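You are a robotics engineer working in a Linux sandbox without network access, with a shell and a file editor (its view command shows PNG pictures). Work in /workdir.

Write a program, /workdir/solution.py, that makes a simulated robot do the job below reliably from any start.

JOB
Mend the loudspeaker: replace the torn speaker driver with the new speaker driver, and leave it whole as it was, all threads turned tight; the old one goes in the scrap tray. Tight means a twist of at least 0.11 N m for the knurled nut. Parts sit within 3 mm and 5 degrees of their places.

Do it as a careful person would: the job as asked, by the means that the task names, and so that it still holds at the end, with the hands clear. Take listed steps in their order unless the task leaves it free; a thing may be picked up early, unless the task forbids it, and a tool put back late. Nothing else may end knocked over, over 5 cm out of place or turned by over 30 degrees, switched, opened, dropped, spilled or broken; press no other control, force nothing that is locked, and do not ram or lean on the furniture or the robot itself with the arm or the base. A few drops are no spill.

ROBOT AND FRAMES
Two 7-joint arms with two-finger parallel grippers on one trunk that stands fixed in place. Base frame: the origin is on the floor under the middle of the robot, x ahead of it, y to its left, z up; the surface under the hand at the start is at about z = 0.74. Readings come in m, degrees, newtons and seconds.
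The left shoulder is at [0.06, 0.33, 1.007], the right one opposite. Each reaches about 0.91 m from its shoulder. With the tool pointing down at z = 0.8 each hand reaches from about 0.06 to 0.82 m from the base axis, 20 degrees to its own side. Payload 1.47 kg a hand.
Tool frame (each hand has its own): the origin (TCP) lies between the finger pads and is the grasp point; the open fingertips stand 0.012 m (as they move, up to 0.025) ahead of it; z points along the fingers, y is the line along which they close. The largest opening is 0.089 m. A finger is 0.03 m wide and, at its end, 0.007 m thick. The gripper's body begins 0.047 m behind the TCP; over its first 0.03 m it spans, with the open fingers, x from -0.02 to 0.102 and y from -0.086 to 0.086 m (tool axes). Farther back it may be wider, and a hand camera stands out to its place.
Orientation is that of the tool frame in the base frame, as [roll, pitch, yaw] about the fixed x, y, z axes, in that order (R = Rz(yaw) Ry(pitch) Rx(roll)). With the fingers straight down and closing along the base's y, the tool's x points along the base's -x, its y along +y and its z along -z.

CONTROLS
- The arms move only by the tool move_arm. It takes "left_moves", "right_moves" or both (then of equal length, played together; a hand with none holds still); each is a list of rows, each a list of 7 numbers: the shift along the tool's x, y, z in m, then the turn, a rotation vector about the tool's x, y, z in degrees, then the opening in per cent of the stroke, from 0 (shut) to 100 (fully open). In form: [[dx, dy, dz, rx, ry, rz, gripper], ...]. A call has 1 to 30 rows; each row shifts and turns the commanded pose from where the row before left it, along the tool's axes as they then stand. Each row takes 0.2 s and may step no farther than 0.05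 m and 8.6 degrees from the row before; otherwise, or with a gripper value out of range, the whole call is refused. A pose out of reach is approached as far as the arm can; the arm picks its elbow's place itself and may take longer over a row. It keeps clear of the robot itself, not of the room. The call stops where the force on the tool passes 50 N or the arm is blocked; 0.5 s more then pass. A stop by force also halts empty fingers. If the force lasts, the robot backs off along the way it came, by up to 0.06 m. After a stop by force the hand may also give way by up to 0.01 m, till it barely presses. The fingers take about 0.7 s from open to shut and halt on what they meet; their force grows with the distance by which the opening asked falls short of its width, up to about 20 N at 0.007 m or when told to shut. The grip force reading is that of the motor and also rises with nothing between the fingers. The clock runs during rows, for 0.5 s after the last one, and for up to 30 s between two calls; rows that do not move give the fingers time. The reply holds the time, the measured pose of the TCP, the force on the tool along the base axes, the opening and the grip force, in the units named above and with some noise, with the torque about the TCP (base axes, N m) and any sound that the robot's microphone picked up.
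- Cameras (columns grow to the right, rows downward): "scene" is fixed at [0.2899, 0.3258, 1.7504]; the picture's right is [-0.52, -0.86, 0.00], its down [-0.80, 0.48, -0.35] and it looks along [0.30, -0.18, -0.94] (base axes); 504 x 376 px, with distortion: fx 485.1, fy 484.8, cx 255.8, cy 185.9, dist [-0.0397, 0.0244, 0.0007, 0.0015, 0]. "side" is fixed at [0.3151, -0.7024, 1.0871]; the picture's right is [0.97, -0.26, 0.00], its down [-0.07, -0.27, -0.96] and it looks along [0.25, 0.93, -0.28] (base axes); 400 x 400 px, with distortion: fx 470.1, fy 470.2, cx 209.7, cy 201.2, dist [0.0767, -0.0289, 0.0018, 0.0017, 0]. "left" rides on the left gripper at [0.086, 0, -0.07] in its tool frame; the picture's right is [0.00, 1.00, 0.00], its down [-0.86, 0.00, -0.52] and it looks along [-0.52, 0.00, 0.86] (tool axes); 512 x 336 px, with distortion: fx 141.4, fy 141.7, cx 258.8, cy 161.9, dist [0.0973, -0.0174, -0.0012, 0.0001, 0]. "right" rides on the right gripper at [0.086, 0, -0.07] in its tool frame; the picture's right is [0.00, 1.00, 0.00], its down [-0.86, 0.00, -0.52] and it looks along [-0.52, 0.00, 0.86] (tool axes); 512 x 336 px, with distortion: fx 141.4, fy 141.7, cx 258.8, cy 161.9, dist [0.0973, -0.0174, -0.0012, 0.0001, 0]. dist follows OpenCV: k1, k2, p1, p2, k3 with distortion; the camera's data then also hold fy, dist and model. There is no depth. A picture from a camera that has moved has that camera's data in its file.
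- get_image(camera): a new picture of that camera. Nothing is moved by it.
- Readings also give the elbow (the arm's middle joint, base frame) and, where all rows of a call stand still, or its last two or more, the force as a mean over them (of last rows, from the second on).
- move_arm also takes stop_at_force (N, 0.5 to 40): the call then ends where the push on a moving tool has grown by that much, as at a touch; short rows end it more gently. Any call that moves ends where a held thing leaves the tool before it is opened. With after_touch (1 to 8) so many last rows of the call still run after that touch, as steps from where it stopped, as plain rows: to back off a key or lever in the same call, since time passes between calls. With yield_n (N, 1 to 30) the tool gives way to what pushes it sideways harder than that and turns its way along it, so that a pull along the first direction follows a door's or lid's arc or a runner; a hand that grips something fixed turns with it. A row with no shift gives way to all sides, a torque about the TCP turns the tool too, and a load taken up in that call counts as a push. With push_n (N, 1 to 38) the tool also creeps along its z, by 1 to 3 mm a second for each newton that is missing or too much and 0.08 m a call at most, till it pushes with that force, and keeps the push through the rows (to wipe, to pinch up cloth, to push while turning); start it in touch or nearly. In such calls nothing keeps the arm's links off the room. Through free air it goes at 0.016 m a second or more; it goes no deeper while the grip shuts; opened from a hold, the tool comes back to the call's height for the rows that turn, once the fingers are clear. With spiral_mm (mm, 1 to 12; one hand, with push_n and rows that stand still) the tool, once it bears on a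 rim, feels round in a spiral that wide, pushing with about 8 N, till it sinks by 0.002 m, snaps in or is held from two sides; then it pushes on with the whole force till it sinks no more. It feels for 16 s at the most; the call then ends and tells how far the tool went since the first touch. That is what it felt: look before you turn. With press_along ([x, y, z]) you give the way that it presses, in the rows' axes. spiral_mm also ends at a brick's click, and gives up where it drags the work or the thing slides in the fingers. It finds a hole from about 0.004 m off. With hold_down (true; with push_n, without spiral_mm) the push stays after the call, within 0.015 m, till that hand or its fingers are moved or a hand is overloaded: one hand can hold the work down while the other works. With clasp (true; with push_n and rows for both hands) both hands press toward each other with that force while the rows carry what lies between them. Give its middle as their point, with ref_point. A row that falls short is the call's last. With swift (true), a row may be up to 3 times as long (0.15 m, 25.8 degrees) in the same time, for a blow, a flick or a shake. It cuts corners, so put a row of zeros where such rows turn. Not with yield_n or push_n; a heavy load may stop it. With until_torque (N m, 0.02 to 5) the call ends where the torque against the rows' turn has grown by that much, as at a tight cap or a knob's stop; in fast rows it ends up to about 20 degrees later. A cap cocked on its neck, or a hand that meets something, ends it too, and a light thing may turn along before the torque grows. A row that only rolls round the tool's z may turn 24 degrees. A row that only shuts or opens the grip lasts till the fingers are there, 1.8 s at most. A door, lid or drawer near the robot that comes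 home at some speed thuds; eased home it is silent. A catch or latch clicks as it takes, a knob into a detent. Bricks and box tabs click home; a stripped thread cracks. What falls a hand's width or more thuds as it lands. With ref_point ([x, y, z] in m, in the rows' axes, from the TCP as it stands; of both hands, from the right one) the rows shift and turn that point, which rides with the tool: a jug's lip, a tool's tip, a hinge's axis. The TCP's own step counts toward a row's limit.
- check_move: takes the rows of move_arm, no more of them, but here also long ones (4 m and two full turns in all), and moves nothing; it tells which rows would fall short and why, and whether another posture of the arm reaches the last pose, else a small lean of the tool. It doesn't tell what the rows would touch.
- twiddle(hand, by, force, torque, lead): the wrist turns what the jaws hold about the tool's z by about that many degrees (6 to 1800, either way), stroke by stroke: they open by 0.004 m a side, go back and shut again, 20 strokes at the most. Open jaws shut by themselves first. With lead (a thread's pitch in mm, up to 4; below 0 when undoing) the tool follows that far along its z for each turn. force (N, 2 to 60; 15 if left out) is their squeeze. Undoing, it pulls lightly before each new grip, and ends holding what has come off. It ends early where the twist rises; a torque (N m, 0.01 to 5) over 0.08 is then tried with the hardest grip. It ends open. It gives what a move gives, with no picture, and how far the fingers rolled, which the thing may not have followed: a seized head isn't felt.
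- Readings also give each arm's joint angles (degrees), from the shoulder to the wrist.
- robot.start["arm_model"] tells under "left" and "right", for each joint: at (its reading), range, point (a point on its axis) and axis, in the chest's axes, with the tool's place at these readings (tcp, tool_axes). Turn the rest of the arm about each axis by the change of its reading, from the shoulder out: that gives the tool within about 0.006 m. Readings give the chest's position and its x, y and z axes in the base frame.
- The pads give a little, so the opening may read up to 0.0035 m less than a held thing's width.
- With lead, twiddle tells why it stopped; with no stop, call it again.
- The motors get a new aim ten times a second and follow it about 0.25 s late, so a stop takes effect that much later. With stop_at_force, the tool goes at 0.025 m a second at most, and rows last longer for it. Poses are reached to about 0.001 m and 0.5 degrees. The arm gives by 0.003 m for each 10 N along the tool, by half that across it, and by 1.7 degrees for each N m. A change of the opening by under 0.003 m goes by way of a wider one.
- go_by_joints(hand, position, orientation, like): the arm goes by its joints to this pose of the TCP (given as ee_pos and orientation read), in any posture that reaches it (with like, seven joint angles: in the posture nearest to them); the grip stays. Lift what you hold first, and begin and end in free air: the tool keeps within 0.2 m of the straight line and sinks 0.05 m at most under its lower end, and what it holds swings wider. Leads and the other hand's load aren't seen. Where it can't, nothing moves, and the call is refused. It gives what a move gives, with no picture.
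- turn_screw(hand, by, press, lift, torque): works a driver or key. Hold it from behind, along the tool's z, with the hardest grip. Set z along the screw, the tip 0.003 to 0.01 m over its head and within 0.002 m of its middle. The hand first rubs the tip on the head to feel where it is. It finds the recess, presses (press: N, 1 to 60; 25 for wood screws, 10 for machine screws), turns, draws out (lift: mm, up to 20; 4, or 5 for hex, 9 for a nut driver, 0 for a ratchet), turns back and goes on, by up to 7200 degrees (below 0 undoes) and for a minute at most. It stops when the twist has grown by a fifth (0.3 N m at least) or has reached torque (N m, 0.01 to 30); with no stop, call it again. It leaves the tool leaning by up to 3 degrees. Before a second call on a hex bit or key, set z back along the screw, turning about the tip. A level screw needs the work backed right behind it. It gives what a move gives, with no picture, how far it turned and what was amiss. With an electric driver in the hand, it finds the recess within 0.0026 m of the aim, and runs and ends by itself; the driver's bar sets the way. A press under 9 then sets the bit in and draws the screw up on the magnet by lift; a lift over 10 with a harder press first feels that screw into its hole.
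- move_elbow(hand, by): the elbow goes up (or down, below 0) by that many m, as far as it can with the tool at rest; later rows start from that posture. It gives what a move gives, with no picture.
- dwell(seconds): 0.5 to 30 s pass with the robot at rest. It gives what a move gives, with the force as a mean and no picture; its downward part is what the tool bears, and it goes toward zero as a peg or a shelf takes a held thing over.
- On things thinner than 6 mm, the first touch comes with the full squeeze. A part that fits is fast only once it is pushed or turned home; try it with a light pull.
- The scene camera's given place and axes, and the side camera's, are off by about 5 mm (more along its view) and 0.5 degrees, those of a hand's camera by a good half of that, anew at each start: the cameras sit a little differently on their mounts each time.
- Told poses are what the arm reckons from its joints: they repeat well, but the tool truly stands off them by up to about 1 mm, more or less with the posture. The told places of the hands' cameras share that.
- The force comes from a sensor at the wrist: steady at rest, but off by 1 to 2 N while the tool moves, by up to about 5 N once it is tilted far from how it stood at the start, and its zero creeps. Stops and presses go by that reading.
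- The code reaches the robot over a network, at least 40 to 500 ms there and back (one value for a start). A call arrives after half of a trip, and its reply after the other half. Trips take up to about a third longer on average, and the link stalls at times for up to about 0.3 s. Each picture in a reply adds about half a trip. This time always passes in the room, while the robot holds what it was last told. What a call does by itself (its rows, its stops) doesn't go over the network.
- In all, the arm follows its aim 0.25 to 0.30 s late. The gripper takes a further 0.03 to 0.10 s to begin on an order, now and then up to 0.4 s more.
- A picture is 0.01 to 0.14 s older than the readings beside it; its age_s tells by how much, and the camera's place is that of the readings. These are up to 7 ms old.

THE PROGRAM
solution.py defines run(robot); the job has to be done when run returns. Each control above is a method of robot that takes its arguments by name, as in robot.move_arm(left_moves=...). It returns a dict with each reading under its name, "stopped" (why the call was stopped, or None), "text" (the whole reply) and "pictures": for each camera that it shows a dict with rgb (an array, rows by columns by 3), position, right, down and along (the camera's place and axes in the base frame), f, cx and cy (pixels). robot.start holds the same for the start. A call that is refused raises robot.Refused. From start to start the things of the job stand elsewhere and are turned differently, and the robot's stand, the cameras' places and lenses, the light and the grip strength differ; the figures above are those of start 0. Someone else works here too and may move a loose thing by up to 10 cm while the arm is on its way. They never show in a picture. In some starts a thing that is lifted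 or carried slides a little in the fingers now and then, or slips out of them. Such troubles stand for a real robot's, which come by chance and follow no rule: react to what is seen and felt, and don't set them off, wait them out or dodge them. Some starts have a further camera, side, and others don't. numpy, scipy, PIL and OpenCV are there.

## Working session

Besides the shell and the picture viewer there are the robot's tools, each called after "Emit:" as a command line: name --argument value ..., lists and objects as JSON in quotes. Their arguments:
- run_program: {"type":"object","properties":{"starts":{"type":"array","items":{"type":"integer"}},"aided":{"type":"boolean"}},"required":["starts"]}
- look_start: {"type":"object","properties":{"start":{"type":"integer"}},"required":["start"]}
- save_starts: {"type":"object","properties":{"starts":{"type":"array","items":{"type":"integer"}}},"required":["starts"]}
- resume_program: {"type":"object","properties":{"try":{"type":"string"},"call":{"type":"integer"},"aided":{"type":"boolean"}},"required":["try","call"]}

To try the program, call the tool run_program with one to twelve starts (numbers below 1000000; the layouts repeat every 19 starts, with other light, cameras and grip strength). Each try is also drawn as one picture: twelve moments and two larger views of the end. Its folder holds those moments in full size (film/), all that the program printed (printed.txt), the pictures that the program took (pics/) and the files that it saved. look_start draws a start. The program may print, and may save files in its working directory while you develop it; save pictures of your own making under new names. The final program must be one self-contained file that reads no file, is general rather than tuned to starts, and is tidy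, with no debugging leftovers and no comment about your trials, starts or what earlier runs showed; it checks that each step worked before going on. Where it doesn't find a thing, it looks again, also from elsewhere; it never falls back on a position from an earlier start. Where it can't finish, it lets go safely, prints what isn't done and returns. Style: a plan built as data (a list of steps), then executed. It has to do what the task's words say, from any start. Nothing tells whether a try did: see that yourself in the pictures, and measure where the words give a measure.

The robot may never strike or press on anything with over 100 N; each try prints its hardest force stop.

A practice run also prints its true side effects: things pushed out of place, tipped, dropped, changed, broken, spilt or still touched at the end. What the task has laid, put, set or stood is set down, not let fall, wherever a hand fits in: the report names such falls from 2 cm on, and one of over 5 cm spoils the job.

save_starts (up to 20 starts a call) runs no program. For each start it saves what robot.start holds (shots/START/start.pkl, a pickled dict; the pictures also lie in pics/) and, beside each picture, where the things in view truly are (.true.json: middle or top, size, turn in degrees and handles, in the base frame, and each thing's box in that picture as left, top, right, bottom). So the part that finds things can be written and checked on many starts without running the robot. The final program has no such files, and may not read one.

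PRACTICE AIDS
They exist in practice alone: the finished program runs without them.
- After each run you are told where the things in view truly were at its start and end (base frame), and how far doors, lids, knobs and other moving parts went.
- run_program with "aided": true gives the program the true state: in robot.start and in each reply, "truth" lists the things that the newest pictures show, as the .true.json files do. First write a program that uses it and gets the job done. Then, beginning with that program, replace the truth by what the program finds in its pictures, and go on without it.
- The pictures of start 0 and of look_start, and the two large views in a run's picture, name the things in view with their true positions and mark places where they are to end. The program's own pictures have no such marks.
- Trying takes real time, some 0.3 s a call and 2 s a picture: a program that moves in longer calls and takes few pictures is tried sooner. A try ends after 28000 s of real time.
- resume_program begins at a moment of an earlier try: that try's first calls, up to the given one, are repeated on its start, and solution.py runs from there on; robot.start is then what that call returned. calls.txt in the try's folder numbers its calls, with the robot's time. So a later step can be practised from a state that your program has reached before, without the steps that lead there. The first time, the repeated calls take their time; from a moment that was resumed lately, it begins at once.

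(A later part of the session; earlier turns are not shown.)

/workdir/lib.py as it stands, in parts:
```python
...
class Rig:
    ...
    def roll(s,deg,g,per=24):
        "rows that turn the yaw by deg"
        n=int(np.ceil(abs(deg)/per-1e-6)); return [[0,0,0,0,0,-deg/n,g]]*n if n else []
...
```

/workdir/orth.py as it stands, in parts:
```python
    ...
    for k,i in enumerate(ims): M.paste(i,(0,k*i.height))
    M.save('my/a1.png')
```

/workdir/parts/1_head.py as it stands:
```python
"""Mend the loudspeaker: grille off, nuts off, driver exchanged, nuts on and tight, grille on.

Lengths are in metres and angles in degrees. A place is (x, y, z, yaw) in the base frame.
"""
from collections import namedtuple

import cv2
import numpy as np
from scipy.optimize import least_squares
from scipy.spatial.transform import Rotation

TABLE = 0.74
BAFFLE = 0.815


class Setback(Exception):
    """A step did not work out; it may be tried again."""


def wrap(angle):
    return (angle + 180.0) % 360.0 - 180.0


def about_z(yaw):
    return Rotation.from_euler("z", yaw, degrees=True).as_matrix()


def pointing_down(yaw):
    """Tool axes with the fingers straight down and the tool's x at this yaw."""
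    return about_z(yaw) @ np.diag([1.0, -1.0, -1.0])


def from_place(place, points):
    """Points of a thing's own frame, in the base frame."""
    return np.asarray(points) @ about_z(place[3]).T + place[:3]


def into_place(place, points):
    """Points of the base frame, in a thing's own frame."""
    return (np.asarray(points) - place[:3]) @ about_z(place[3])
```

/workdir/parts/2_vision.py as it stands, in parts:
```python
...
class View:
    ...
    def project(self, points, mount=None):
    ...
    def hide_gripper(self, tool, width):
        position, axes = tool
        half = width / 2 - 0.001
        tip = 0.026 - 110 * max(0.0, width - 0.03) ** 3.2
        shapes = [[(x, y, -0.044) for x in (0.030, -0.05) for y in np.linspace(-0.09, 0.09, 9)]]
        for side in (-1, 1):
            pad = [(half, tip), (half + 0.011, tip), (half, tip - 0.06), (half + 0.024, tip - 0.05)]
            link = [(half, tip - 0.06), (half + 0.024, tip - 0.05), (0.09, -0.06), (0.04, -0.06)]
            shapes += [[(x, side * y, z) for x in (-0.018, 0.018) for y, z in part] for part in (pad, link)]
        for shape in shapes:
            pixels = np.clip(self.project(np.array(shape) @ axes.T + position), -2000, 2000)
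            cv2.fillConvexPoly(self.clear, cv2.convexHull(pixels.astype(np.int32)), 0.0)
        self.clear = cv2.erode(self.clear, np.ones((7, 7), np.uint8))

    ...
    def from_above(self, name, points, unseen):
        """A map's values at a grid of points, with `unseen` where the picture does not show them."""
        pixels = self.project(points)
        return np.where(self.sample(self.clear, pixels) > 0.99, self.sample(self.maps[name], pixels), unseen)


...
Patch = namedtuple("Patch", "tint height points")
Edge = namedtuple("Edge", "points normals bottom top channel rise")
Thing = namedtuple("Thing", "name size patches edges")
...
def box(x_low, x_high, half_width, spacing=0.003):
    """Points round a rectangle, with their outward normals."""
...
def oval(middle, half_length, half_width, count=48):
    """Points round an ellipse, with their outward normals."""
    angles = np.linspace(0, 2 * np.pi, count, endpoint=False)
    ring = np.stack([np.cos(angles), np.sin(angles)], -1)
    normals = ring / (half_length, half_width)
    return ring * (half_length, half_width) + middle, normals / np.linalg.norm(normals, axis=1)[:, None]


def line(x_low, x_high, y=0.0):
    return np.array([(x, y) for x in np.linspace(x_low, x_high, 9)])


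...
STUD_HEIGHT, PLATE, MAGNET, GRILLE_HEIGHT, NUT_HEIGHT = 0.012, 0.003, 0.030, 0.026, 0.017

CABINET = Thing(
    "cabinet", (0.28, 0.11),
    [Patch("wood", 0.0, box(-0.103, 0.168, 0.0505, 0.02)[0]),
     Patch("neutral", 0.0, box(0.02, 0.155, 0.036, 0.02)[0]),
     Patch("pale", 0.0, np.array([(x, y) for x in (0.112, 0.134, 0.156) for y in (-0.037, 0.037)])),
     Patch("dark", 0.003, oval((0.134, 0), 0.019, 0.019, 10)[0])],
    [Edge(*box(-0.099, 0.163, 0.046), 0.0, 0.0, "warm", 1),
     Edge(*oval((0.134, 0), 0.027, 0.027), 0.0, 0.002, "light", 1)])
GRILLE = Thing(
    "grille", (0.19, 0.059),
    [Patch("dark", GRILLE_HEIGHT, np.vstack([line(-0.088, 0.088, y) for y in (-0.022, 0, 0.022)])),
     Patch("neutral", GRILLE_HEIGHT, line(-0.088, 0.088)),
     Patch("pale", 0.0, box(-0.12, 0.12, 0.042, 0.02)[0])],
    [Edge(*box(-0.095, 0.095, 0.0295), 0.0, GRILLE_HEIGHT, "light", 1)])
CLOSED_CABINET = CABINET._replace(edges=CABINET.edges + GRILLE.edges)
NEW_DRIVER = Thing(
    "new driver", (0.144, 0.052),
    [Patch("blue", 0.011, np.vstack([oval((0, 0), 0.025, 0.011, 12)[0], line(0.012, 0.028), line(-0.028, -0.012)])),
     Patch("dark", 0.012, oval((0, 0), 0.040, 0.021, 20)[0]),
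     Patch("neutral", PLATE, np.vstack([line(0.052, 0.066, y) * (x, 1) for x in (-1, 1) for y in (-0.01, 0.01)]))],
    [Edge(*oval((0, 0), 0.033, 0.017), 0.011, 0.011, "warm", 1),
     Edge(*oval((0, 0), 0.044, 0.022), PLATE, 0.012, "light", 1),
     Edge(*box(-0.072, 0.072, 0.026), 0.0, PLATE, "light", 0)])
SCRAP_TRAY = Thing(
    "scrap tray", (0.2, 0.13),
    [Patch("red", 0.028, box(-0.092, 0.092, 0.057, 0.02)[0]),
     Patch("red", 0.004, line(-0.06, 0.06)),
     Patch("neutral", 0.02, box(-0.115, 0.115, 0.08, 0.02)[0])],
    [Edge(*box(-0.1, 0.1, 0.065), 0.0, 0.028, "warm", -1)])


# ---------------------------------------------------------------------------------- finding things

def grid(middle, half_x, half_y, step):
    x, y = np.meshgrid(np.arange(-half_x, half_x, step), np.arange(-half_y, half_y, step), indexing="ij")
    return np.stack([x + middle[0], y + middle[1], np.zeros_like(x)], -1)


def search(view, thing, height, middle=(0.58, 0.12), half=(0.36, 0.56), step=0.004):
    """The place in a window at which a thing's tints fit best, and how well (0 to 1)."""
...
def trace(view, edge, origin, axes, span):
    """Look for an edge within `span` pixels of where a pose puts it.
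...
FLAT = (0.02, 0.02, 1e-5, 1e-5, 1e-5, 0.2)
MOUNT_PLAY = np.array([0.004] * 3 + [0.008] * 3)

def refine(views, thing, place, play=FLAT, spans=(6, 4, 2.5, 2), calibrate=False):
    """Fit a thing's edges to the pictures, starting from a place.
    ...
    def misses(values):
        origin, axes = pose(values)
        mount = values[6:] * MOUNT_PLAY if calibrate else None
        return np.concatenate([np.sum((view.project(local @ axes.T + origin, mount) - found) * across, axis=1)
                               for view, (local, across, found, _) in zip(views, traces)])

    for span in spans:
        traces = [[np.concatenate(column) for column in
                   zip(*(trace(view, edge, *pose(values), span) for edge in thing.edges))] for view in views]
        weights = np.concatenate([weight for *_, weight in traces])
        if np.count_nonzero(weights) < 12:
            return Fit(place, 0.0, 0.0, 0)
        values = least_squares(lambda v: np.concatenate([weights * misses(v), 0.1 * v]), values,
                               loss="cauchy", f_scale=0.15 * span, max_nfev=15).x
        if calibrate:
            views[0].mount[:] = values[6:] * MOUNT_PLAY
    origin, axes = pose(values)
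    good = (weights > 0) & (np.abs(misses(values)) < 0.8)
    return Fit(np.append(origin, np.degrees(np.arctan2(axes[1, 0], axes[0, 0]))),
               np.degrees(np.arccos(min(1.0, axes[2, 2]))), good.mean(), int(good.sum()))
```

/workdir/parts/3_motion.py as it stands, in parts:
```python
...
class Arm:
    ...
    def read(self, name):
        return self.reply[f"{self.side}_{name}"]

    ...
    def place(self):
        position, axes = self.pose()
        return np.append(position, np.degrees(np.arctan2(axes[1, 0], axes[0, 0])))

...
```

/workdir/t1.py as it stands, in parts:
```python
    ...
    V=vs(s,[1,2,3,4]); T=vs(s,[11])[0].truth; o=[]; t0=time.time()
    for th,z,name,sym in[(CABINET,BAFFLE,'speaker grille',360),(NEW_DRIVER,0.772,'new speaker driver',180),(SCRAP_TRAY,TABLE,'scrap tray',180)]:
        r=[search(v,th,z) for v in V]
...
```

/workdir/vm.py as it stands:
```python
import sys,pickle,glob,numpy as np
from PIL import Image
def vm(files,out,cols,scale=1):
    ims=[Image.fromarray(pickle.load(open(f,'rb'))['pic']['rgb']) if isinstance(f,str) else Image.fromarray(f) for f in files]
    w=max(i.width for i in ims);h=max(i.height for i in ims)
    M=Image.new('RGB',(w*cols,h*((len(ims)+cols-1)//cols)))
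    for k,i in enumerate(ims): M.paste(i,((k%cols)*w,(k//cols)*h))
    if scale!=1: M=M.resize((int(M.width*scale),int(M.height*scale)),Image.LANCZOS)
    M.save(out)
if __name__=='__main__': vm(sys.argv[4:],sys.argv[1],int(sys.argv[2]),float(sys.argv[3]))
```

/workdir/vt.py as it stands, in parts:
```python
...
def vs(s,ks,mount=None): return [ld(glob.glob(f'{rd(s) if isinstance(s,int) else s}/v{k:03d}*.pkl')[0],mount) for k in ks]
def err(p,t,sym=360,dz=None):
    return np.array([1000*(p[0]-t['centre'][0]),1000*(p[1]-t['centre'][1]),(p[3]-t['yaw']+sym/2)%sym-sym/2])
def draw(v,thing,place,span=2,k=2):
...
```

```bash
cd /workdir && cat >> vt.py <<'E'
def resid(v,e,place,span=2):
    "per point: metric outward offset, outward slope of the ray (per height), facing, normal, weight"
    o,A=place[:3],about_z(place[3]); l,a,f,w=trace(v,e,o,A,span)
    idx=[np.argmin(np.abs(e.points-q[:2]).sum(1)) for q in l]; n=e.normals[idx] if len(l) else np.zeros((0,2))
    p=v.project(l@A.T+o); p2=v.project((l+0.001*np.c_[n,0*n[:,0]])@A.T+o)
    d=np.sum((f-p)*a,1)/np.sum((p2-p)*a,1)
    cam=(v.position-o)@A; r=l-cam; sl=np.sum(r[:,:2]*n,1)/-r[:,2]
    return np.c_[d,sl,n,w,l[:,:2],np.abs(np.sum((p2-p)*a,1))]
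def report(name,R,groups):
    for gname,m in groups(R).items():
        for side,mm in(('face',R[:,1]<0),('away',R[:,1]>=0)):
            r=R[m&mm&(R[:,4]>0.3)]
            if len(r)<30: continue
            A=np.c_[np.ones(len(r)),r[:,1]]; w=r[:,7].copy()
            for _ in range(5):
                c=np.linalg.lstsq(A*w[:,None],r[:,0]*w,rcond=None)[0]; e=(r[:,0]-A@c)*r[:,7]; w=r[:,7]/np.sqrt(1+(e/0.3)**2)
            print(f'{name} {gname} {side} n={len(r)} offset {c[0]:.2f} height {c[1]:.2f} slope range {r[:,1].min():.1f} {r[:,1].max():.1f} mean {np.median(r[:,0]):.2f} sd px {np.median(np.abs(e))*1.5:.2f}')
G=lambda R:{'x+':R[:,2]>.8,'x-':R[:,2]<-.8,'y':np.abs(R[:,3])>.8}
E
cat > t2.py <<'E'
from vt import *
RR=[[] for e in CLOSED_CABINET.edges]; ims=[]; RD=[[] for e in NEW_DRIVER.edges]; M={}
for s in range(19):
    m=np.zeros(6); V=vs(s,[5,6,7,8,9],m); T=vs(s,[11])[0].truth
    p,_=search(vs(s,[4])[0],CABINET,BAFFLE)
    p,sc=max((search(v,CABINET,BAFFLE,p,(0.04,0.04),0.002) for v in V[:2]),key=lambda r:r[1])
    f=refine(V[:4],CLOSED_CABINET,p,spans=(8,6,4,2.5,2,2),calibrate=True); M[s]=m.copy()
    one=[refine([v],CLOSED_CABINET,f.place,spans=(3,2)) for v in V]
    D=vs(s,[10,11],m); t=T['new speaker driver'][0]; z=t['foot_top_z'][0]+MAGNET
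    fd=[refine([v],NEW_DRIVER,search(v,NEW_DRIVER,z,t['centre'],(.03,.03),.002)[0]) for v in D]
    print(s,err(f.place,T['speaker grille'][0]),f'{f.share:.2f}',1000*m[:3],np.degrees(m[3:]),'single',np.array([1000*np.linalg.norm(o.place[:2]-f.place[:2]) for o in one]),'drv',err(fd[1].place,t,180),f'{fd[1].share:.2f}',1000*(fd[0].place-fd[1].place)[:2])
    for v in V:
        for k,e in enumerate(CLOSED_CABINET.edges): RR[k].append(resid(v,e,f.place))
    for v,g in zip(D,fd):
        for k,e in enumerate(NEW_DRIVER.edges): RD[k].append(resid(v,e,fd[1].place))
    if s in(3,): ims+=[draw(v,CLOSED_CABINET,f.place) for v in V[:3]]+[draw(D[1],NEW_DRIVER,fd[1].place)]
for n,R in zip(('baffle','tweeter','grille'),RR): report(n,np.vstack(R),G)
for n,R in zip(('cone','rim','plate'),RD): report(n,np.vstack(R),G)
vm(ims,'my/a1.png',2); pickle.dump(M,open('my/mounts.pkl','wb'))
E
python3 t2.py
```

```text
0 [-1.07  0.3   0.39] 0.79 [-2.68 -2.24  3.03] [ 0.44 -0.41  0.56] single [0.16 0.21 0.68 0.13 0.42] drv [-0.18  0.32  0.64] 1.00 [0.04 0.89]
1 [ 0.18 -2.05  0.62] 0.72 [-0.54 -0.85  1.77] [ 0.2  -0.24  0.57] single [0.19 0.19 2.07 0.07 0.18] drv [ 1.61 -1.26  0.71] 1.00 [-0.67  0.12]
2 [ 0.46 -1.08  8.66] 0.82 [11.43  1.25  1.43] [ 0.05 -4.62  6.99] single [0.07 0.98 0.4  0.31 0.64] drv [-0.15 -0.59  7.96] 1.00 [-0.12 -0.15]
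3 [-0.6  -3.37  1.68] 0.78 [ 3.73  2.82 -1.64] [ 0.16 -0.96  1.37] single [0.32 0.35 0.23 1.78 0.86] drv [ 1.42 -2.69  1.64] 0.91 [0.06 0.86]
4 [ 1.4  -1.09  0.09] 0.78 [-3.2   0.92  7.47] [0.65 0.1  0.01] single [0.03 0.04 2.67 1.88 0.57] drv [ 1.98  0.4  -0.61] 1.00 [-0.23 -0.64]
5 [ 0.88  0.29 -1.04] 0.79 [2.71 2.65 1.78] [ 0.69  0.4  -1.14] single [0.1  0.12 2.69 0.72 0.05] drv [ 1.72  0.87 -1.1 ] 0.96 [-0.13  0.05]
6 [-28.66 -30.55 178.97] 0.64 [-3.36 -3.73  8.32] [-0.5   0.63 -0.36] single [3.33 3.44 0.06 3.18 0.33] drv [ 0.97  0.79 -1.09] 1.00 [-0.8   0.48]
7 [-0.06  1.15  0.29] 0.80 [ 0.12 -1.48  1.72] [ 0.15 -0.22  0.43] single [0.06 0.43 0.4  0.33 0.21] drv [0.41 0.45 0.5 ] 0.96 [0.41 0.51]
8 [ 0.35 -3.09 -5.61] 0.78 [-6.43  2.84  0.61] [-0.3   2.79 -5.  ] single [0.3  0.06 0.46 0.16 0.41] drv [ 0.59 -2.74 -5.81] 1.00 [0.18 0.45]
9 [1.   0.19 0.57] 0.82 [-3.6   1.24  1.06] [ 0.43 -0.53  0.65] single [0.09 0.69 0.46 1.1  0.46] drv [1.56 1.8  0.58] 1.00 [-0.51 -1.18]
10 [-0.21 -1.54 -7.96] 0.74 [-7.78 -0.55  2.6 ] [-0.02  4.01 -6.58] single [0.37 0.78 0.73 0.15 0.26] drv [-0.1  -1.6  -7.85] 0.94 [ 0.41 -0.1 ]
11 [-0.37 -1.66  1.13] 0.79 [ 2.33 -1.63 -0.85] [-0.31 -0.73  1.09] single [0.41 0.11 1.4  0.06 0.29] drv [ 0.23 -2.07  1.51] 1.00 [ 0.74 -0.88]
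12 [-0.42 -0.93  8.79] 0.76 [13.46  1.42  6.91] [ 0.04 -5.02  7.69] single [0.05 0.31 0.41 0.14 0.4 ] drv [-0.27 -1.79  9.21] 0.95 [0.11 0.32]
13 [-1.08 -0.07 10.26] 0.77 [16.07 -1.63  4.78] [ 0.08 -5.43  8.8 ] single [0.09 0.08 0.11 1.74 0.18] drv [-1.16  1.07 10.8 ] 1.00 [-0.47 -0.01]
14 [-0.22  0.32 -0.62] 0.76 [-0.   -5.25  6.49] [ 0.12 -0.14  0.15] single [0.02 0.06 0.1  1.98 0.25] drv [ 0.87  0.88 -0.2 ] 1.00 [0.07 0.22]
15 [  0.95  -1.05 -12.32] 0.82 [-22.01  -1.19   8.22] [ -0.38   7.01 -11.28] single [0.11 0.3  0.05 0.54 0.17] drv [  0.66  -1.29 -12.99] 1.00 [0.94 0.33]
16 [-1.2  -0.54 -0.02] 0.80 [-0.25  0.01 -0.57] [-0.44  0.23 -0.17] single [0.12 0.76 0.19 0.21 0.55] drv [-1.11 -1.3  -0.39] 1.00 [-0.18  0.4 ]
17 [-0.31  1.18  7.35] 0.81 [12.82  1.35 -2.  ] [ 0.13 -3.92  6.34] single [0.15 0.8  0.24 0.3  0.63] drv [-1.01  0.78  7.29] 0.94 [0.43 0.1 ]
18 [-1.83 -1.54  0.24] 0.81 [-0.8  -0.42  2.76] [ 0.28 -0.03 -0.04] single [0.06 0.07 0.33 0.39 0.18] drv [-1.24 -0.86  0.31] 0.91 [0.01 0.67]
baffle x+ away n=1239 offset -0.14 height 0.34 slope range 0.4 1.4 mean 0.09 sd px 0.23
baffle x- away n=675 offset -0.00 height 0.79 slope range 0.1 1.3 mean 0.17 sd px 0.48
baffle y face n=4299 offset -0.14 height -0.11 slope range -0.2 -0.0 mean -0.11 sd px 0.18
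baffle y away n=11013 offset -0.30 height 0.50 slope range 0.0 0.7 mean -0.10 sd px 0.26
tweeter x+ away n=152 offset 1.06 height -3.66 slope range 0.3 1.4 mean -3.03 sd px 0.35
tweeter x- face n=203 offset 0.96 height -0.91 slope range -0.8 -0.0 mean 1.21 sd px 0.45
tweeter y face n=375 offset -0.84 height -1.40 slope range -0.7 -0.0 mean -0.52 sd px 0.56
tweeter y away n=599 offset 0.31 height -2.75 slope range 0.0 1.0 mean -0.83 sd px 0.47
grille x+ away n=1139 offset 0.23 height -0.06 slope range 0.1 1.1 mean 0.22 sd px 0.40
grille x- away n=957 offset 0.32 height 0.42 slope range 0.1 1.5 mean 0.69 sd px 0.52
grille y face n=3345 offset -0.10 height -1.31 slope range -0.3 -0.0 mean 0.15 sd px 0.24
grille y away n=7159 offset 0.20 height -0.30 slope range 0.0 0.7 mean 0.06 sd px 0.22
cone x+ face n=80 offset 0.28 height 0.52 slope range -0.4 -0.1 mean 0.12 sd px 0.21
cone x+ away n=110 offset -1.11 height 1.52 slope range 0.4 0.9 mean 0.04 sd px 0.18
cone x- face n=110 offset 0.30 height 0.82 slope range -0.4 -0.2 mean -0.01 sd px 0.26
cone x- away n=80 offset -0.84 height 1.37 slope range 0.4 0.9 mean 0.16 sd px 0.19
cone y face n=345 offset -0.22 height -0.36 slope range -0.3 -0.0 mean -0.17 sd px 0.20
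cone y away n=795 offset -0.32 height 0.50 slope range 0.0 0.6 mean -0.23 sd px 0.21
rim x+ face n=80 offset -0.18 height -1.05 slope range -0.3 -0.1 mean 0.10 sd px 0.20
rim x+ away n=110 offset -2.15 height 2.66 slope range 0.5 1.0 mean 0.02 sd px 0.27
rim x- face n=110 offset 0.20 height 0.52 slope range -0.3 -0.1 mean 0.07 sd px 0.18
rim x- away n=80 offset -1.28 height 1.99 slope range 0.5 1.0 mean 0.38 sd px 0.23
rim y face n=261 offset -0.02 height -0.08 slope range -0.2 -0.0 mean -0.01 sd px 0.22
rim y away n=875 offset -0.24 height 0.61 slope range 0.0 0.7 mean -0.12 sd px 0.27
plate x+ face n=272 offset -0.11 height -1.60 slope range -0.1 -0.0 mean 0.02 sd px 0.19
plate x+ away n=374 offset -0.05 height 0.06 slope range 0.7 1.1 mean -0.02 sd px 0.23
plate x- face n=374 offset 0.61 height 5.61 slope range -0.1 -0.1 mean 0.11 sd px 0.31
plate x- away n=267 offset -1.43 height 1.06 slope range 0.7 1.1 mean -0.39 sd px 0.21
plate y face n=35 offset -0.07 height 0.00 slope range -0.0 -0.0 mean -0.08 sd px 0.12
plate y away n=3315 offset -0.03 height -0.04 slope range 0.0 0.3 mean -0.03 sd px 0.21
```

View /workdir/my/a1.png

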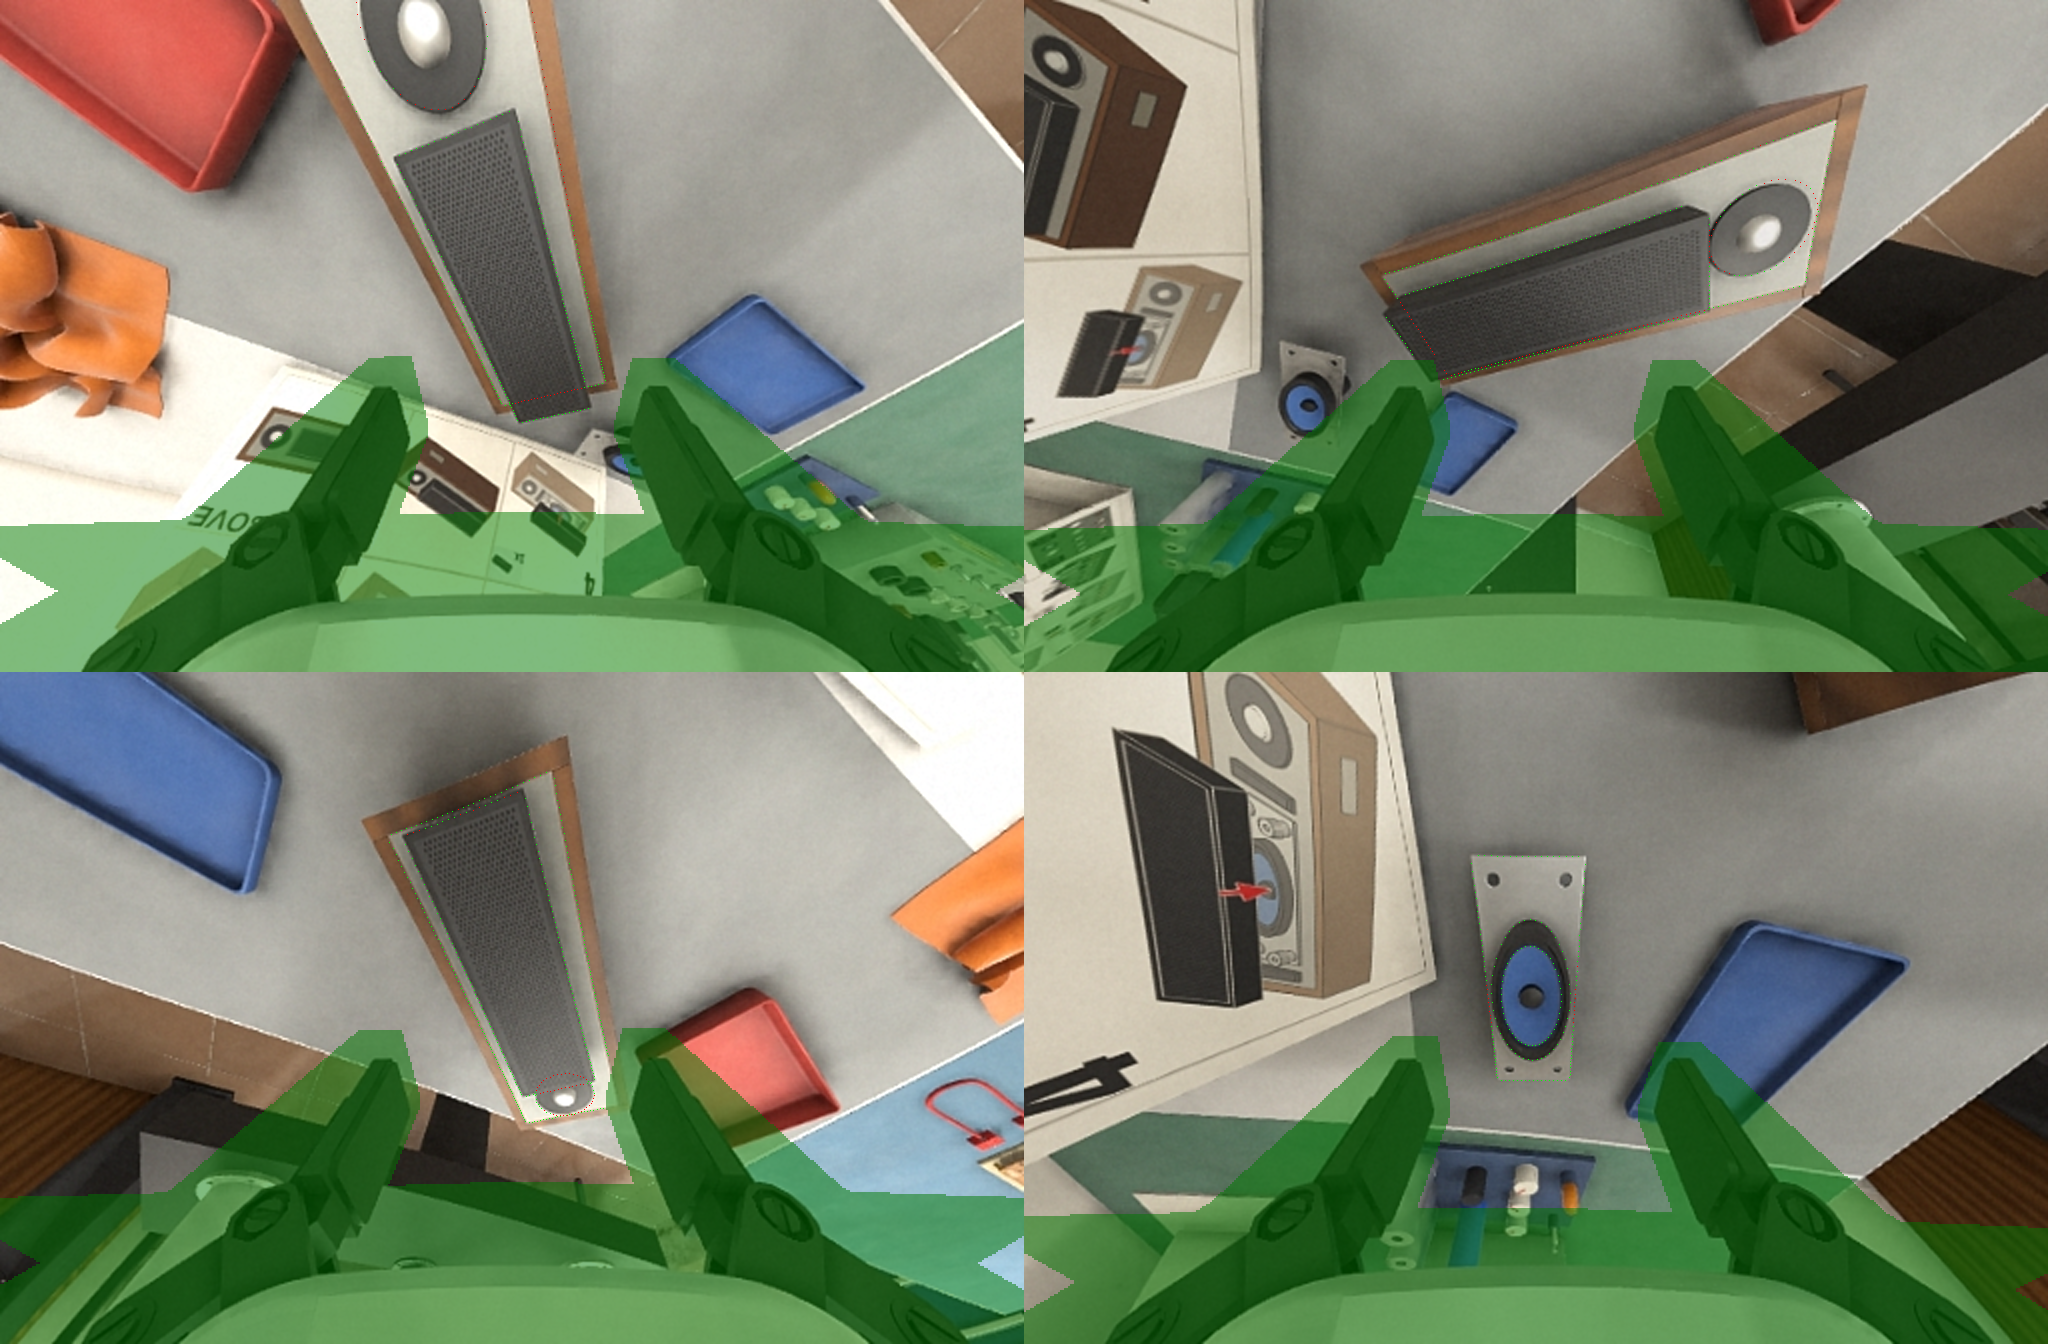

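```bash
cd /workdir && python3 - <<'E'
s=open('parts/2_vision.py').read()
s=s.replace('''        shapes = [[(x, y, -0.044) for x in (0.030, -0.05) for y in np.linspace(-0.09, 0.09, 9)]]
        for side in (-1, 1):
            pad = [(half, tip), (half + 0.011, tip), (half, tip - 0.06), (half + 0.024, tip - 0.05)]
            link = [(half, tip - 0.06), (half + 0.024, tip - 0.05), (0.09, -0.06), (0.04, -0.06)]
            shapes += [[(x, side * y, z) for x in (-0.018, 0.018) for y, z in part] for part in (pad, link)]
        for shape in shapes:
            pixels = np.clip(self.project(np.array(shape) @ axes.T + position), -2000, 2000)
            cv2.fillConvexPoly(self.clear, cv2.convexHull(pixels.astype(np.int32)), 0.0)
''','''        self.clear[int(self.project(position + axes @ (0.028, 0, -0.047))[1]):] = 0.0
        pad = [(half, tip), (half + 0.010, tip), (half, tip - 0.06), (half + 0.024, tip - 0.05)]
        link = [(half, tip - 0.06), (half + 0.024, tip - 0.05), (0.09, -0.06), (0.04, -0.06)]
        for side in (-1, 1):
            for part in (pad, link):
                corners = np.array([(x, side * y, z) for x in (-0.015, 0.015) for y, z in part])
                pixels = np.clip(self.project(corners @ axes.T + position), -2000, 2000)
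                cv2.fillConvexPoly(self.clear, cv2.convexHull(pixels.astype(np.int32)), 0.0)
''')
s=s.replace('''        values = least_squares(lambda v: np.concatenate([weights * misses(v), 0.1 * v]), values,
                               loss="cauchy", f_scale=0.15 * span, max_nfev=15).x
''','''        now = misses(values)
        slopes = np.column_stack([(misses(values + 0.01 * unit) - now) / 0.01 for unit in np.eye(len(values))])
        step = np.zeros(len(values))
        for softness in span * np.array([1.0, 0.5, 0.3, 0.2, 0.2, 0.2]):
            trust = weights / (1 + ((now + slopes @ step) / softness) ** 2) ** 2
            step = -np.linalg.solve(slopes.T @ (trust[:, None] * slopes) + np.eye(len(values)),
                                    slopes.T @ (trust * now) + values)
        values = values + step
''')
s=s.replace("MOUNT_PLAY = np.array([0.004] * 3 + [0.008] * 3)","MOUNT_PLAY = np.array([0.002] * 3 + [0.004] * 3)")
s=s.replace("oval((0.134, 0), 0.027, 0.027), 0.0, 0.002","oval((0.132, 0), 0.026, 0.026), 0.0, 0.002").replace("oval((0.134, 0), 0.019","oval((0.132, 0), 0.019")
open('parts/2_vision.py','w').write(s)
s=open('parts/1_head.py').read().replace("from scipy.optimize import least_squares\n","");open('parts/1_head.py','w').write(s)
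E
cat > t2.py <<'E'
from vt import *
RR=[[] for e in CLOSED_CABINET.edges]; ims=[]; RD=[[] for e in NEW_DRIVER.edges]; M={}
for s in range(19):
    m=np.zeros(6); V=vs(s,[5,6,7,8,9,2,3],m); T=vs(s,[11])[0].truth
    p,_=search(vs(s,[4])[0],CABINET,BAFFLE)
    f=refine(V[:1],CLOSED_CABINET,p,spans=(12,8,6,4))
    f=refine(V,CLOSED_CABINET,f.place,spans=(8,6,4,2.5,2,2),calibrate=True); M[s]=m.copy()
    one=[refine([v],CLOSED_CABINET,f.place,spans=(3,2)) for v in V]
    D=vs(s,[10,11],m); t=T['new speaker driver'][0]; z=t['foot_top_z'][0]+MAGNET
    fd=[refine([v],NEW_DRIVER,search(v,NEW_DRIVER,z,t['centre'],(.03,.03),.002)[0]) for v in D]
    print(s,err(f.place,T['speaker grille'][0]),f'{f.share:.2f}',1000*m[:3],np.degrees(m[3:]),'single',np.array([1000*np.linalg.norm(o.place[:2]-f.place[:2]) for o in one[:5]]),'drv',err(fd[1].place,t,180),f'{fd[1].share:.2f}',1000*(fd[0].place-fd[1].place)[:2])
    for v in V[:5]:
        for k,e in enumerate(CLOSED_CABINET.edges): RR[k].append(resid(v,e,f.place))
    for v,g in zip(D,fd):
        for k,e in enumerate(NEW_DRIVER.edges): RD[k].append(resid(v,e,fd[1].place))
for n,R in zip(('baffle','tweeter','grille'),RR): report(n,np.vstack(R),G)
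pickle.dump(M,open('my/mounts.pkl','wb'))
E
python3 t2.py
```

```text
0 [-0.82  0.64 -0.19] 0.83 [-2.37 -2.38  3.07] [ 0.4  -0.45 -0.02] single [0.14 1.05 0.15 0.22 0.76] drv [-0.59  0.69  0.3 ] 0.96 [0.48 0.28]
1 [ 0.43 -0.59 -0.2 ] 0.76 [-0.22 -1.15  0.58] [ 0.07 -0.25 -0.32] single [0.06 1.09 0.42 0.44 0.11] drv [ 0.69 -1.25 -0.01] 0.98 [ 0.32 -0.3 ]
2 [ 0.61 -1.06  0.53] 0.88 [-0.97  1.52 -0.59] [ 0.07 -0.36 -0.  ] single [0.27 0.96 0.12 0.42 0.26] drv [-0.4  -0.9  -0.16] 0.99 [0.17 0.17]
3 [-0.55 -3.59 -0.3 ] 0.81 [ 0.59  3.07 -1.75] [ 0.24  0.02 -0.26] single [0.15 0.66 0.24 0.54 0.34] drv [ 1.15 -2.79 -0.24] 0.91 [0.1  0.22]
4 [ 1.59 -0.62  0.14] 0.85 [-2.22 -0.83  6.02] [ 0.06 -0.15 -0.06] single [0.09 0.27 1.63 0.82 0.07] drv [ 1.41 -0.57 -0.53] 1.00 [0.54 0.66]
5 [1.14 0.93 0.14] 0.84 [5.4  1.53 0.73] [ 0.38 -0.47 -0.21] single [0.09 0.51 2.39 0.73 0.05] drv [1.65 2.12 0.05] 0.90 [-0.37 -0.71]
6 [ 0.16  1.28 -0.37] 0.89 [-0.78 -1.87  7.58] [ 0.01 -0.14  0.1 ] single [0.59 0.11 0.43 0.07 0.45] drv [ 0.61  0.74 -0.29] 1.00 [-0.16 -0.04]
7 [0.02 1.21 0.15] 0.86 [ 0.03 -1.69  1.83] [ 0.11 -0.21  0.31] single [0.17 0.46 0.24 0.54 0.22] drv [0.13 0.71 0.41] 0.94 [0.38 0.54]
8 [ 0.58 -3.1   0.16] 0.82 [ 1.7   3.71 -0.08] [-0.06 -0.06  0.05] single [0.29 0.05 0.99 0.13 0.15] drv [ 0.88 -2.64 -0.01] 1.00 [-0.08  0.2 ]
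9 [ 1.    0.26 -0.22] 0.87 [-3.93 -0.    0.67] [ 0.05 -0.36 -0.12] single [0.1  0.46 0.33 0.33 0.07] drv [ 1.6   0.68 -0.07] 0.93 [-0.37 -0.03]
10 [-0.21 -1.61  0.12] 0.81 [ 4.31 -0.54  0.78] [-0.05 -0.18  0.37] single [0.15 0.68 1.95 0.17 0.03] drv [-0.16 -1.22  0.2 ] 0.94 [ 0.39 -0.18]
11 [ 0.1  -2.07 -0.14] 0.83 [ 0.27 -0.74 -1.6 ] [-0.06 -0.05  0.03] single [0.06 0.46 1.25 0.3  0.44] drv [-0.43 -2.03  0.24] 0.98 [ 0.94 -0.89]
12 [-0.36 -0.87 -0.31] 0.84 [-0.27  1.57  4.39] [ 0.02 -0.28 -0.17] single [0.04 0.23 0.66 0.13 0.4 ] drv [-0.61 -1.5   0.28] 0.90 [0.42 0.1 ]
13 [-0.96  0.06  0.28] 0.83 [ 1.06 -1.79  0.9 ] [-0.06 -0.3   0.11] single [0.23 0.26 1.31 1.23 0.1 ] drv [-2.44  1.52  1.02] 0.88 [ 0.95 -0.67]
14 [ 0.02  1.32 -0.24] 0.85 [ 1.34 -5.05  5.6 ] [ 0.16 -0.54  0.41] single [0.04 0.45 0.18 0.32 0.23] drv [-0.08  1.24  0.33] 0.94 [ 0.32 -0.09]
15 [ 0.91 -0.76  0.46] 0.84 [-1.52  0.7   3.86] [ 0.09  0.04 -0.2 ] single [0.21 0.68 0.92 0.62 0.8 ] drv [ 1.04 -1.03 -0.13] 1.00 [ 0.16 -0.14]
16 [-1.01 -0.65  0.29] 0.86 [ 0.7   0.65 -0.43] [-0.24 -0.11  0.04] single [0.56 0.55 0.37 0.12 0.59] drv [-1.47 -1.53 -0.05] 0.98 [0.16 0.31]
17 [ 0.16  0.41 -0.  ] 0.80 [ 1.42  0.71 -2.72] [-0.05 -0.05  0.01] single [0.18 0.36 0.28 1.4  0.06] drv [-1.17  0.68 -0.05] 0.93 [ 0.57 -0.14]
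18 [-1.73 -1.38  0.35] 0.86 [-0.93 -0.96  2.27] [ 0.1  -0.02  0.08] single [0.09 0.06 1.54 1.51 0.04] drv [-1.16 -0.15  0.26] 0.81 [-0.1  -0.07]
baffle x+ away n=1359 offset 0.23 height -0.01 slope range 0.5 1.3 mean 0.23 sd px 0.32
baffle x- away n=771 offset 0.05 height 0.75 slope range 0.1 1.3 mean 0.30 sd px 0.43
baffle y face n=4500 offset -0.38 height -1.24 slope range -0.2 -0.0 mean -0.21 sd px 0.22
baffle y away n=10903 offset -0.34 height 0.46 slope range 0.0 0.7 mean -0.16 sd px 0.25
tweeter x+ away n=440 offset 0.10 height -0.25 slope range 0.3 1.3 mean -0.07 sd px 0.36
tweeter x- face n=498 offset 0.58 height 0.31 slope range -0.8 -0.0 mean 0.52 sd px 0.42
tweeter y face n=410 offset 0.05 height -0.50 slope range -0.7 -0.0 mean 0.14 sd px 0.24
tweeter y away n=744 offset 0.26 height -0.15 slope range 0.0 1.0 mean 0.15 sd px 0.33
grille x+ away n=1214 offset 0.24 height 0.03 slope range 0.1 1.1 mean 0.27 sd px 0.51
grille x- away n=1129 offset 0.49 height 0.37 slope range 0.0 1.6 mean 0.75 sd px 0.45
grille y face n=3265 offset -0.16 height -1.36 slope range -0.3 -0.0 mean 0.12 sd px 0.21
grille y away n=7334 offset 0.16 height -0.38 slope range 0.0 0.7 mean -0.01 sd px 0.20
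```

```bash
cd /workdir && python3 - <<'E'
s=open('parts/2_vision.py').read()
a=s.index('CABINET = Thing('); b=s.index('SCRAP_TRAY = Thing(')
s=s[:a]+'''CABINET = Thing(
    "cabinet", (0.28, 0.11),
    [Patch("wood", 0.0, box(-0.103, 0.168, 0.0505, 0.02)[0]),
     Patch("neutral", 0.0, box(0.06, 0.155, 0.036, 0.02)[0]),
     Patch("pale", 0.0, np.array([(x, y) for x in (0.112, 0.134, 0.156) for y in (-0.037, 0.037)])),
     Patch("dark", 0.003, oval((0.132, 0), 0.019, 0.019, 10)[0])],
    [Edge(*box(-0.099, 0.163, 0.046), 0.0, 0.0, "warm", 1),
     Edge(*oval((0.132, 0), 0.026, 0.026), 0.0, 0.002, "light", 1)])
GRILLE = Thing(
    "grille", (0.19, 0.059),
    [Patch("dark", GRILLE_HEIGHT, np.vstack([line(-0.088, 0.088, y) for y in (-0.022, 0, 0.022)])),
     Patch("neutral", GRILLE_HEIGHT, line(-0.088, 0.088)),
     Patch("pale", 0.0, box(-0.12, 0.12, 0.042, 0.02)[0])],
    [Edge(*box(-0.095, 0.095, 0.0295), 0.0, GRILLE_HEIGHT, "light", 1)])
CLOSED_CABINET = CABINET._replace(edges=CABINET.edges + GRILLE.edges)
OPEN_CABINET = CABINET._replace(edges=CABINET.edges + [
    Edge(*box(0.080, 0.092, 0.026, 0.002), 0.0, 0.004, "light", 1),
    Edge(*box(-0.092, -0.080, 0.026, 0.002), 0.0, 0.004, "light", 1)])


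def driver(name, cone_tint, cone_rise):
    cone = np.vstack([oval((0, 0), 0.025, 0.011, 12)[0], line(0.012, 0.028), line(-0.028, -0.012)])
    ears = np.vstack([line(0.052, 0.066, y) * (x, 1) for x in (-1, 1) for y in (-0.01, 0.01)])
    return Thing(
        name, (0.144, 0.052),
        [Patch(cone_tint, 0.011, cone), Patch("dark", 0.012, oval((0, 0), 0.040, 0.020, 20)[0]),
         Patch("neutral", 0.012, oval((0, 0), 0.040, 0.020, 20)[0]), Patch("pale", PLATE, ears)],
        [Edge(*oval((0, 0), 0.033, 0.017), 0.011, 0.011, "warm", cone_rise),
         Edge(*oval((0, 0), 0.044, 0.022), PLATE, 0.012, "light", 1),
         Edge(*box(-0.072, 0.072, 0.026), 0.0, PLATE, "light", 0)])


NEW_DRIVER, TORN_DRIVER = driver("new driver", "blue", 1), driver("torn driver", "wood", -1)
'''+s[b:]
s+='''def find_bore(view, point, half):
    """The darkest small dot near a point, at that point's height: its place and its contrast (0 to 1)."""
    step, margin = 0.0003, 30
    points = grid(point, half + margin * step, half + margin * step, step) + (0, 0, point[2])
    light = view.from_above("light", points, np.nan)
    unseen = cv2.dilate(np.isnan(light).astype(np.uint8), np.ones((31, 31), np.uint8)) > 0
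    light = np.nan_to_num(light, nan=1.0).astype(np.float32)
    dot, smooth = cv2.GaussianBlur(light, (0, 0), 0.0010 / step), cv2.GaussianBlur(light, (0, 0), 0.0006 / step)
    ring = np.array([np.roll(smooth, tuple(shift), (0, 1))
                     for shift in np.round(oval((0, 0), 0.0045, 0.0045, 12)[0] / step).astype(int)])
    contrast = np.where(unseen, 0.0, 1 - dot / np.sort(ring, axis=0)[1])[margin:-margin, margin:-margin]
    i, j = np.add(np.unravel_index(contrast.argmax(), contrast.shape), margin)
    near = np.s_[i - 10:i + 11, j - 10:j + 11]
    depth = np.maximum(0.0, (dot[i, j] + np.median(ring[:, i, j])) / 2 - smooth[near]) + 1e-9
    return np.sum(points[near] * depth[..., None], axis=(0, 1)) / depth.sum(), float(contrast.max())


def outside(place, size, points):
    """How far points lie outside a thing's footprint; 0 inside it."""
    flat = np.asarray(points)[..., :2] - place[:2]
    return np.linalg.norm(np.maximum(np.abs(flat @ about_z(place[3])[:2, :2]) - np.divide(size, 2), 0), axis=-1)


def mat_clearance(views, points, step, footprints):
    """For a grid of points on the table: how far each is from the nearest spot that is not bare mat."""
    votes, seen = 0.0, 0.0
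    for view in views:
        light, neutral = (view.from_above(name, points, np.nan) for name in ("light", "neutral"))
        steepness = (view.position[2] - TABLE) / np.linalg.norm(points - view.position, axis=-1)
        weight = np.isfinite(light) * steepness ** 4
        votes = votes + weight * ((neutral > 0.5) & (light > 0.55) & (light < 1.28))
        seen = seen + weight
    bare = votes > 0.5 * seen + 0.01
    for place, size in footprints:
        bare &= outside(place, size, points) > 0
    _, labels, stats, _ = cv2.connectedComponentsWithStats(
        cv2.morphologyEx(bare.astype(np.uint8), cv2.MORPH_OPEN, np.ones((3, 3), np.uint8)), connectivity=4)
    mat = labels == 1 + np.argmax(stats[1:, cv2.CC_STAT_AREA])
    return step * cv2.distanceTransform(np.pad(mat, 1).astype(np.uint8), cv2.DIST_L2, 5)[1:-1, 1:-1]


'''
open('parts/2_vision.py','w').write(s)
E
cat > t3.py <<'E'
from vt import *
ims=[]
for s in range(19):
    V=vs(s,[1,2,3,4]); T=vs(s,[11])[0].truth
    step=0.004; P=grid((0.58,0.12),0.40,0.60,step)+(0,0,TABLE)
    fp=[(np.r_[T[n][0]['centre'],T[n][0]['yaw']],T[n][0]['size'][:2]) for n in('loudspeaker cabinet','new speaker driver','scrap tray')]
    C=mat_clearance(V,P,step,fp)
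    im=cv2.remap(V[3].raw,*np.moveaxis(V[3].project(P).astype(np.float32),-1,0),cv2.INTER_LINEAR)
    im[C>0]=im[C>0]//2+np.array([0,70,0],np.uint8); im[C>0.05]+=np.array([0,50,0],np.uint8)
    ims.append(im[::-1,::-1].copy())
    r=[search(v,NEW_DRIVER,0.772) for v in V]
    print(s,' '.join(f"{sc:.2f}{'+' if (np.abs(err(p,T['new speaker driver'][0],180))<[20,20,12]).all() else '-'}" for p,sc in r),end=' | ')
vm(ims,'my/a1.png',5,1.2)
E
python3 t3.py
```

```text
0 0.05- 0.35+ 0.52+ 0.72+ | 1 0.05- 0.31+ 0.61+ 0.65+ | 2 0.05- 0.38+ 0.79+ 0.55+ | 3 0.03- 0.15- 0.64+ 0.70+ | 4 0.05- 0.25- 0.60+ 0.66+ | 5 0.05- 0.28+ 0.61+ 0.58+ | 6 0.03- 0.17+ 0.51+ 0.67+ | 7 0.04- 0.07- 0.58+ 0.71+ | 8 0.04- 0.20+ 0.40+ 0.73+ | 9 0.05- 0.23- 0.60+ 0.62- | 10 0.05- 0.45+ 0.18- 0.62+ | 11 0.05- 0.34- 0.82+ 0.69+ | 12 0.05- 0.33+ 0.56+ 0.54+ | 13 0.05- 0.25+ 0.59+ 0.67+ | 14 0.04- 0.16- 0.63+ 0.44+ | 15 0.03- 0.18- 0.59+ 0.61+ | 16 0.05- 0.18- 0.80+ 0.58+ | 17 0.03- 0.18- 0.82+ 0.56+ | 18 0.05- 0.50+ 0.40+ 0.56+ | 
```

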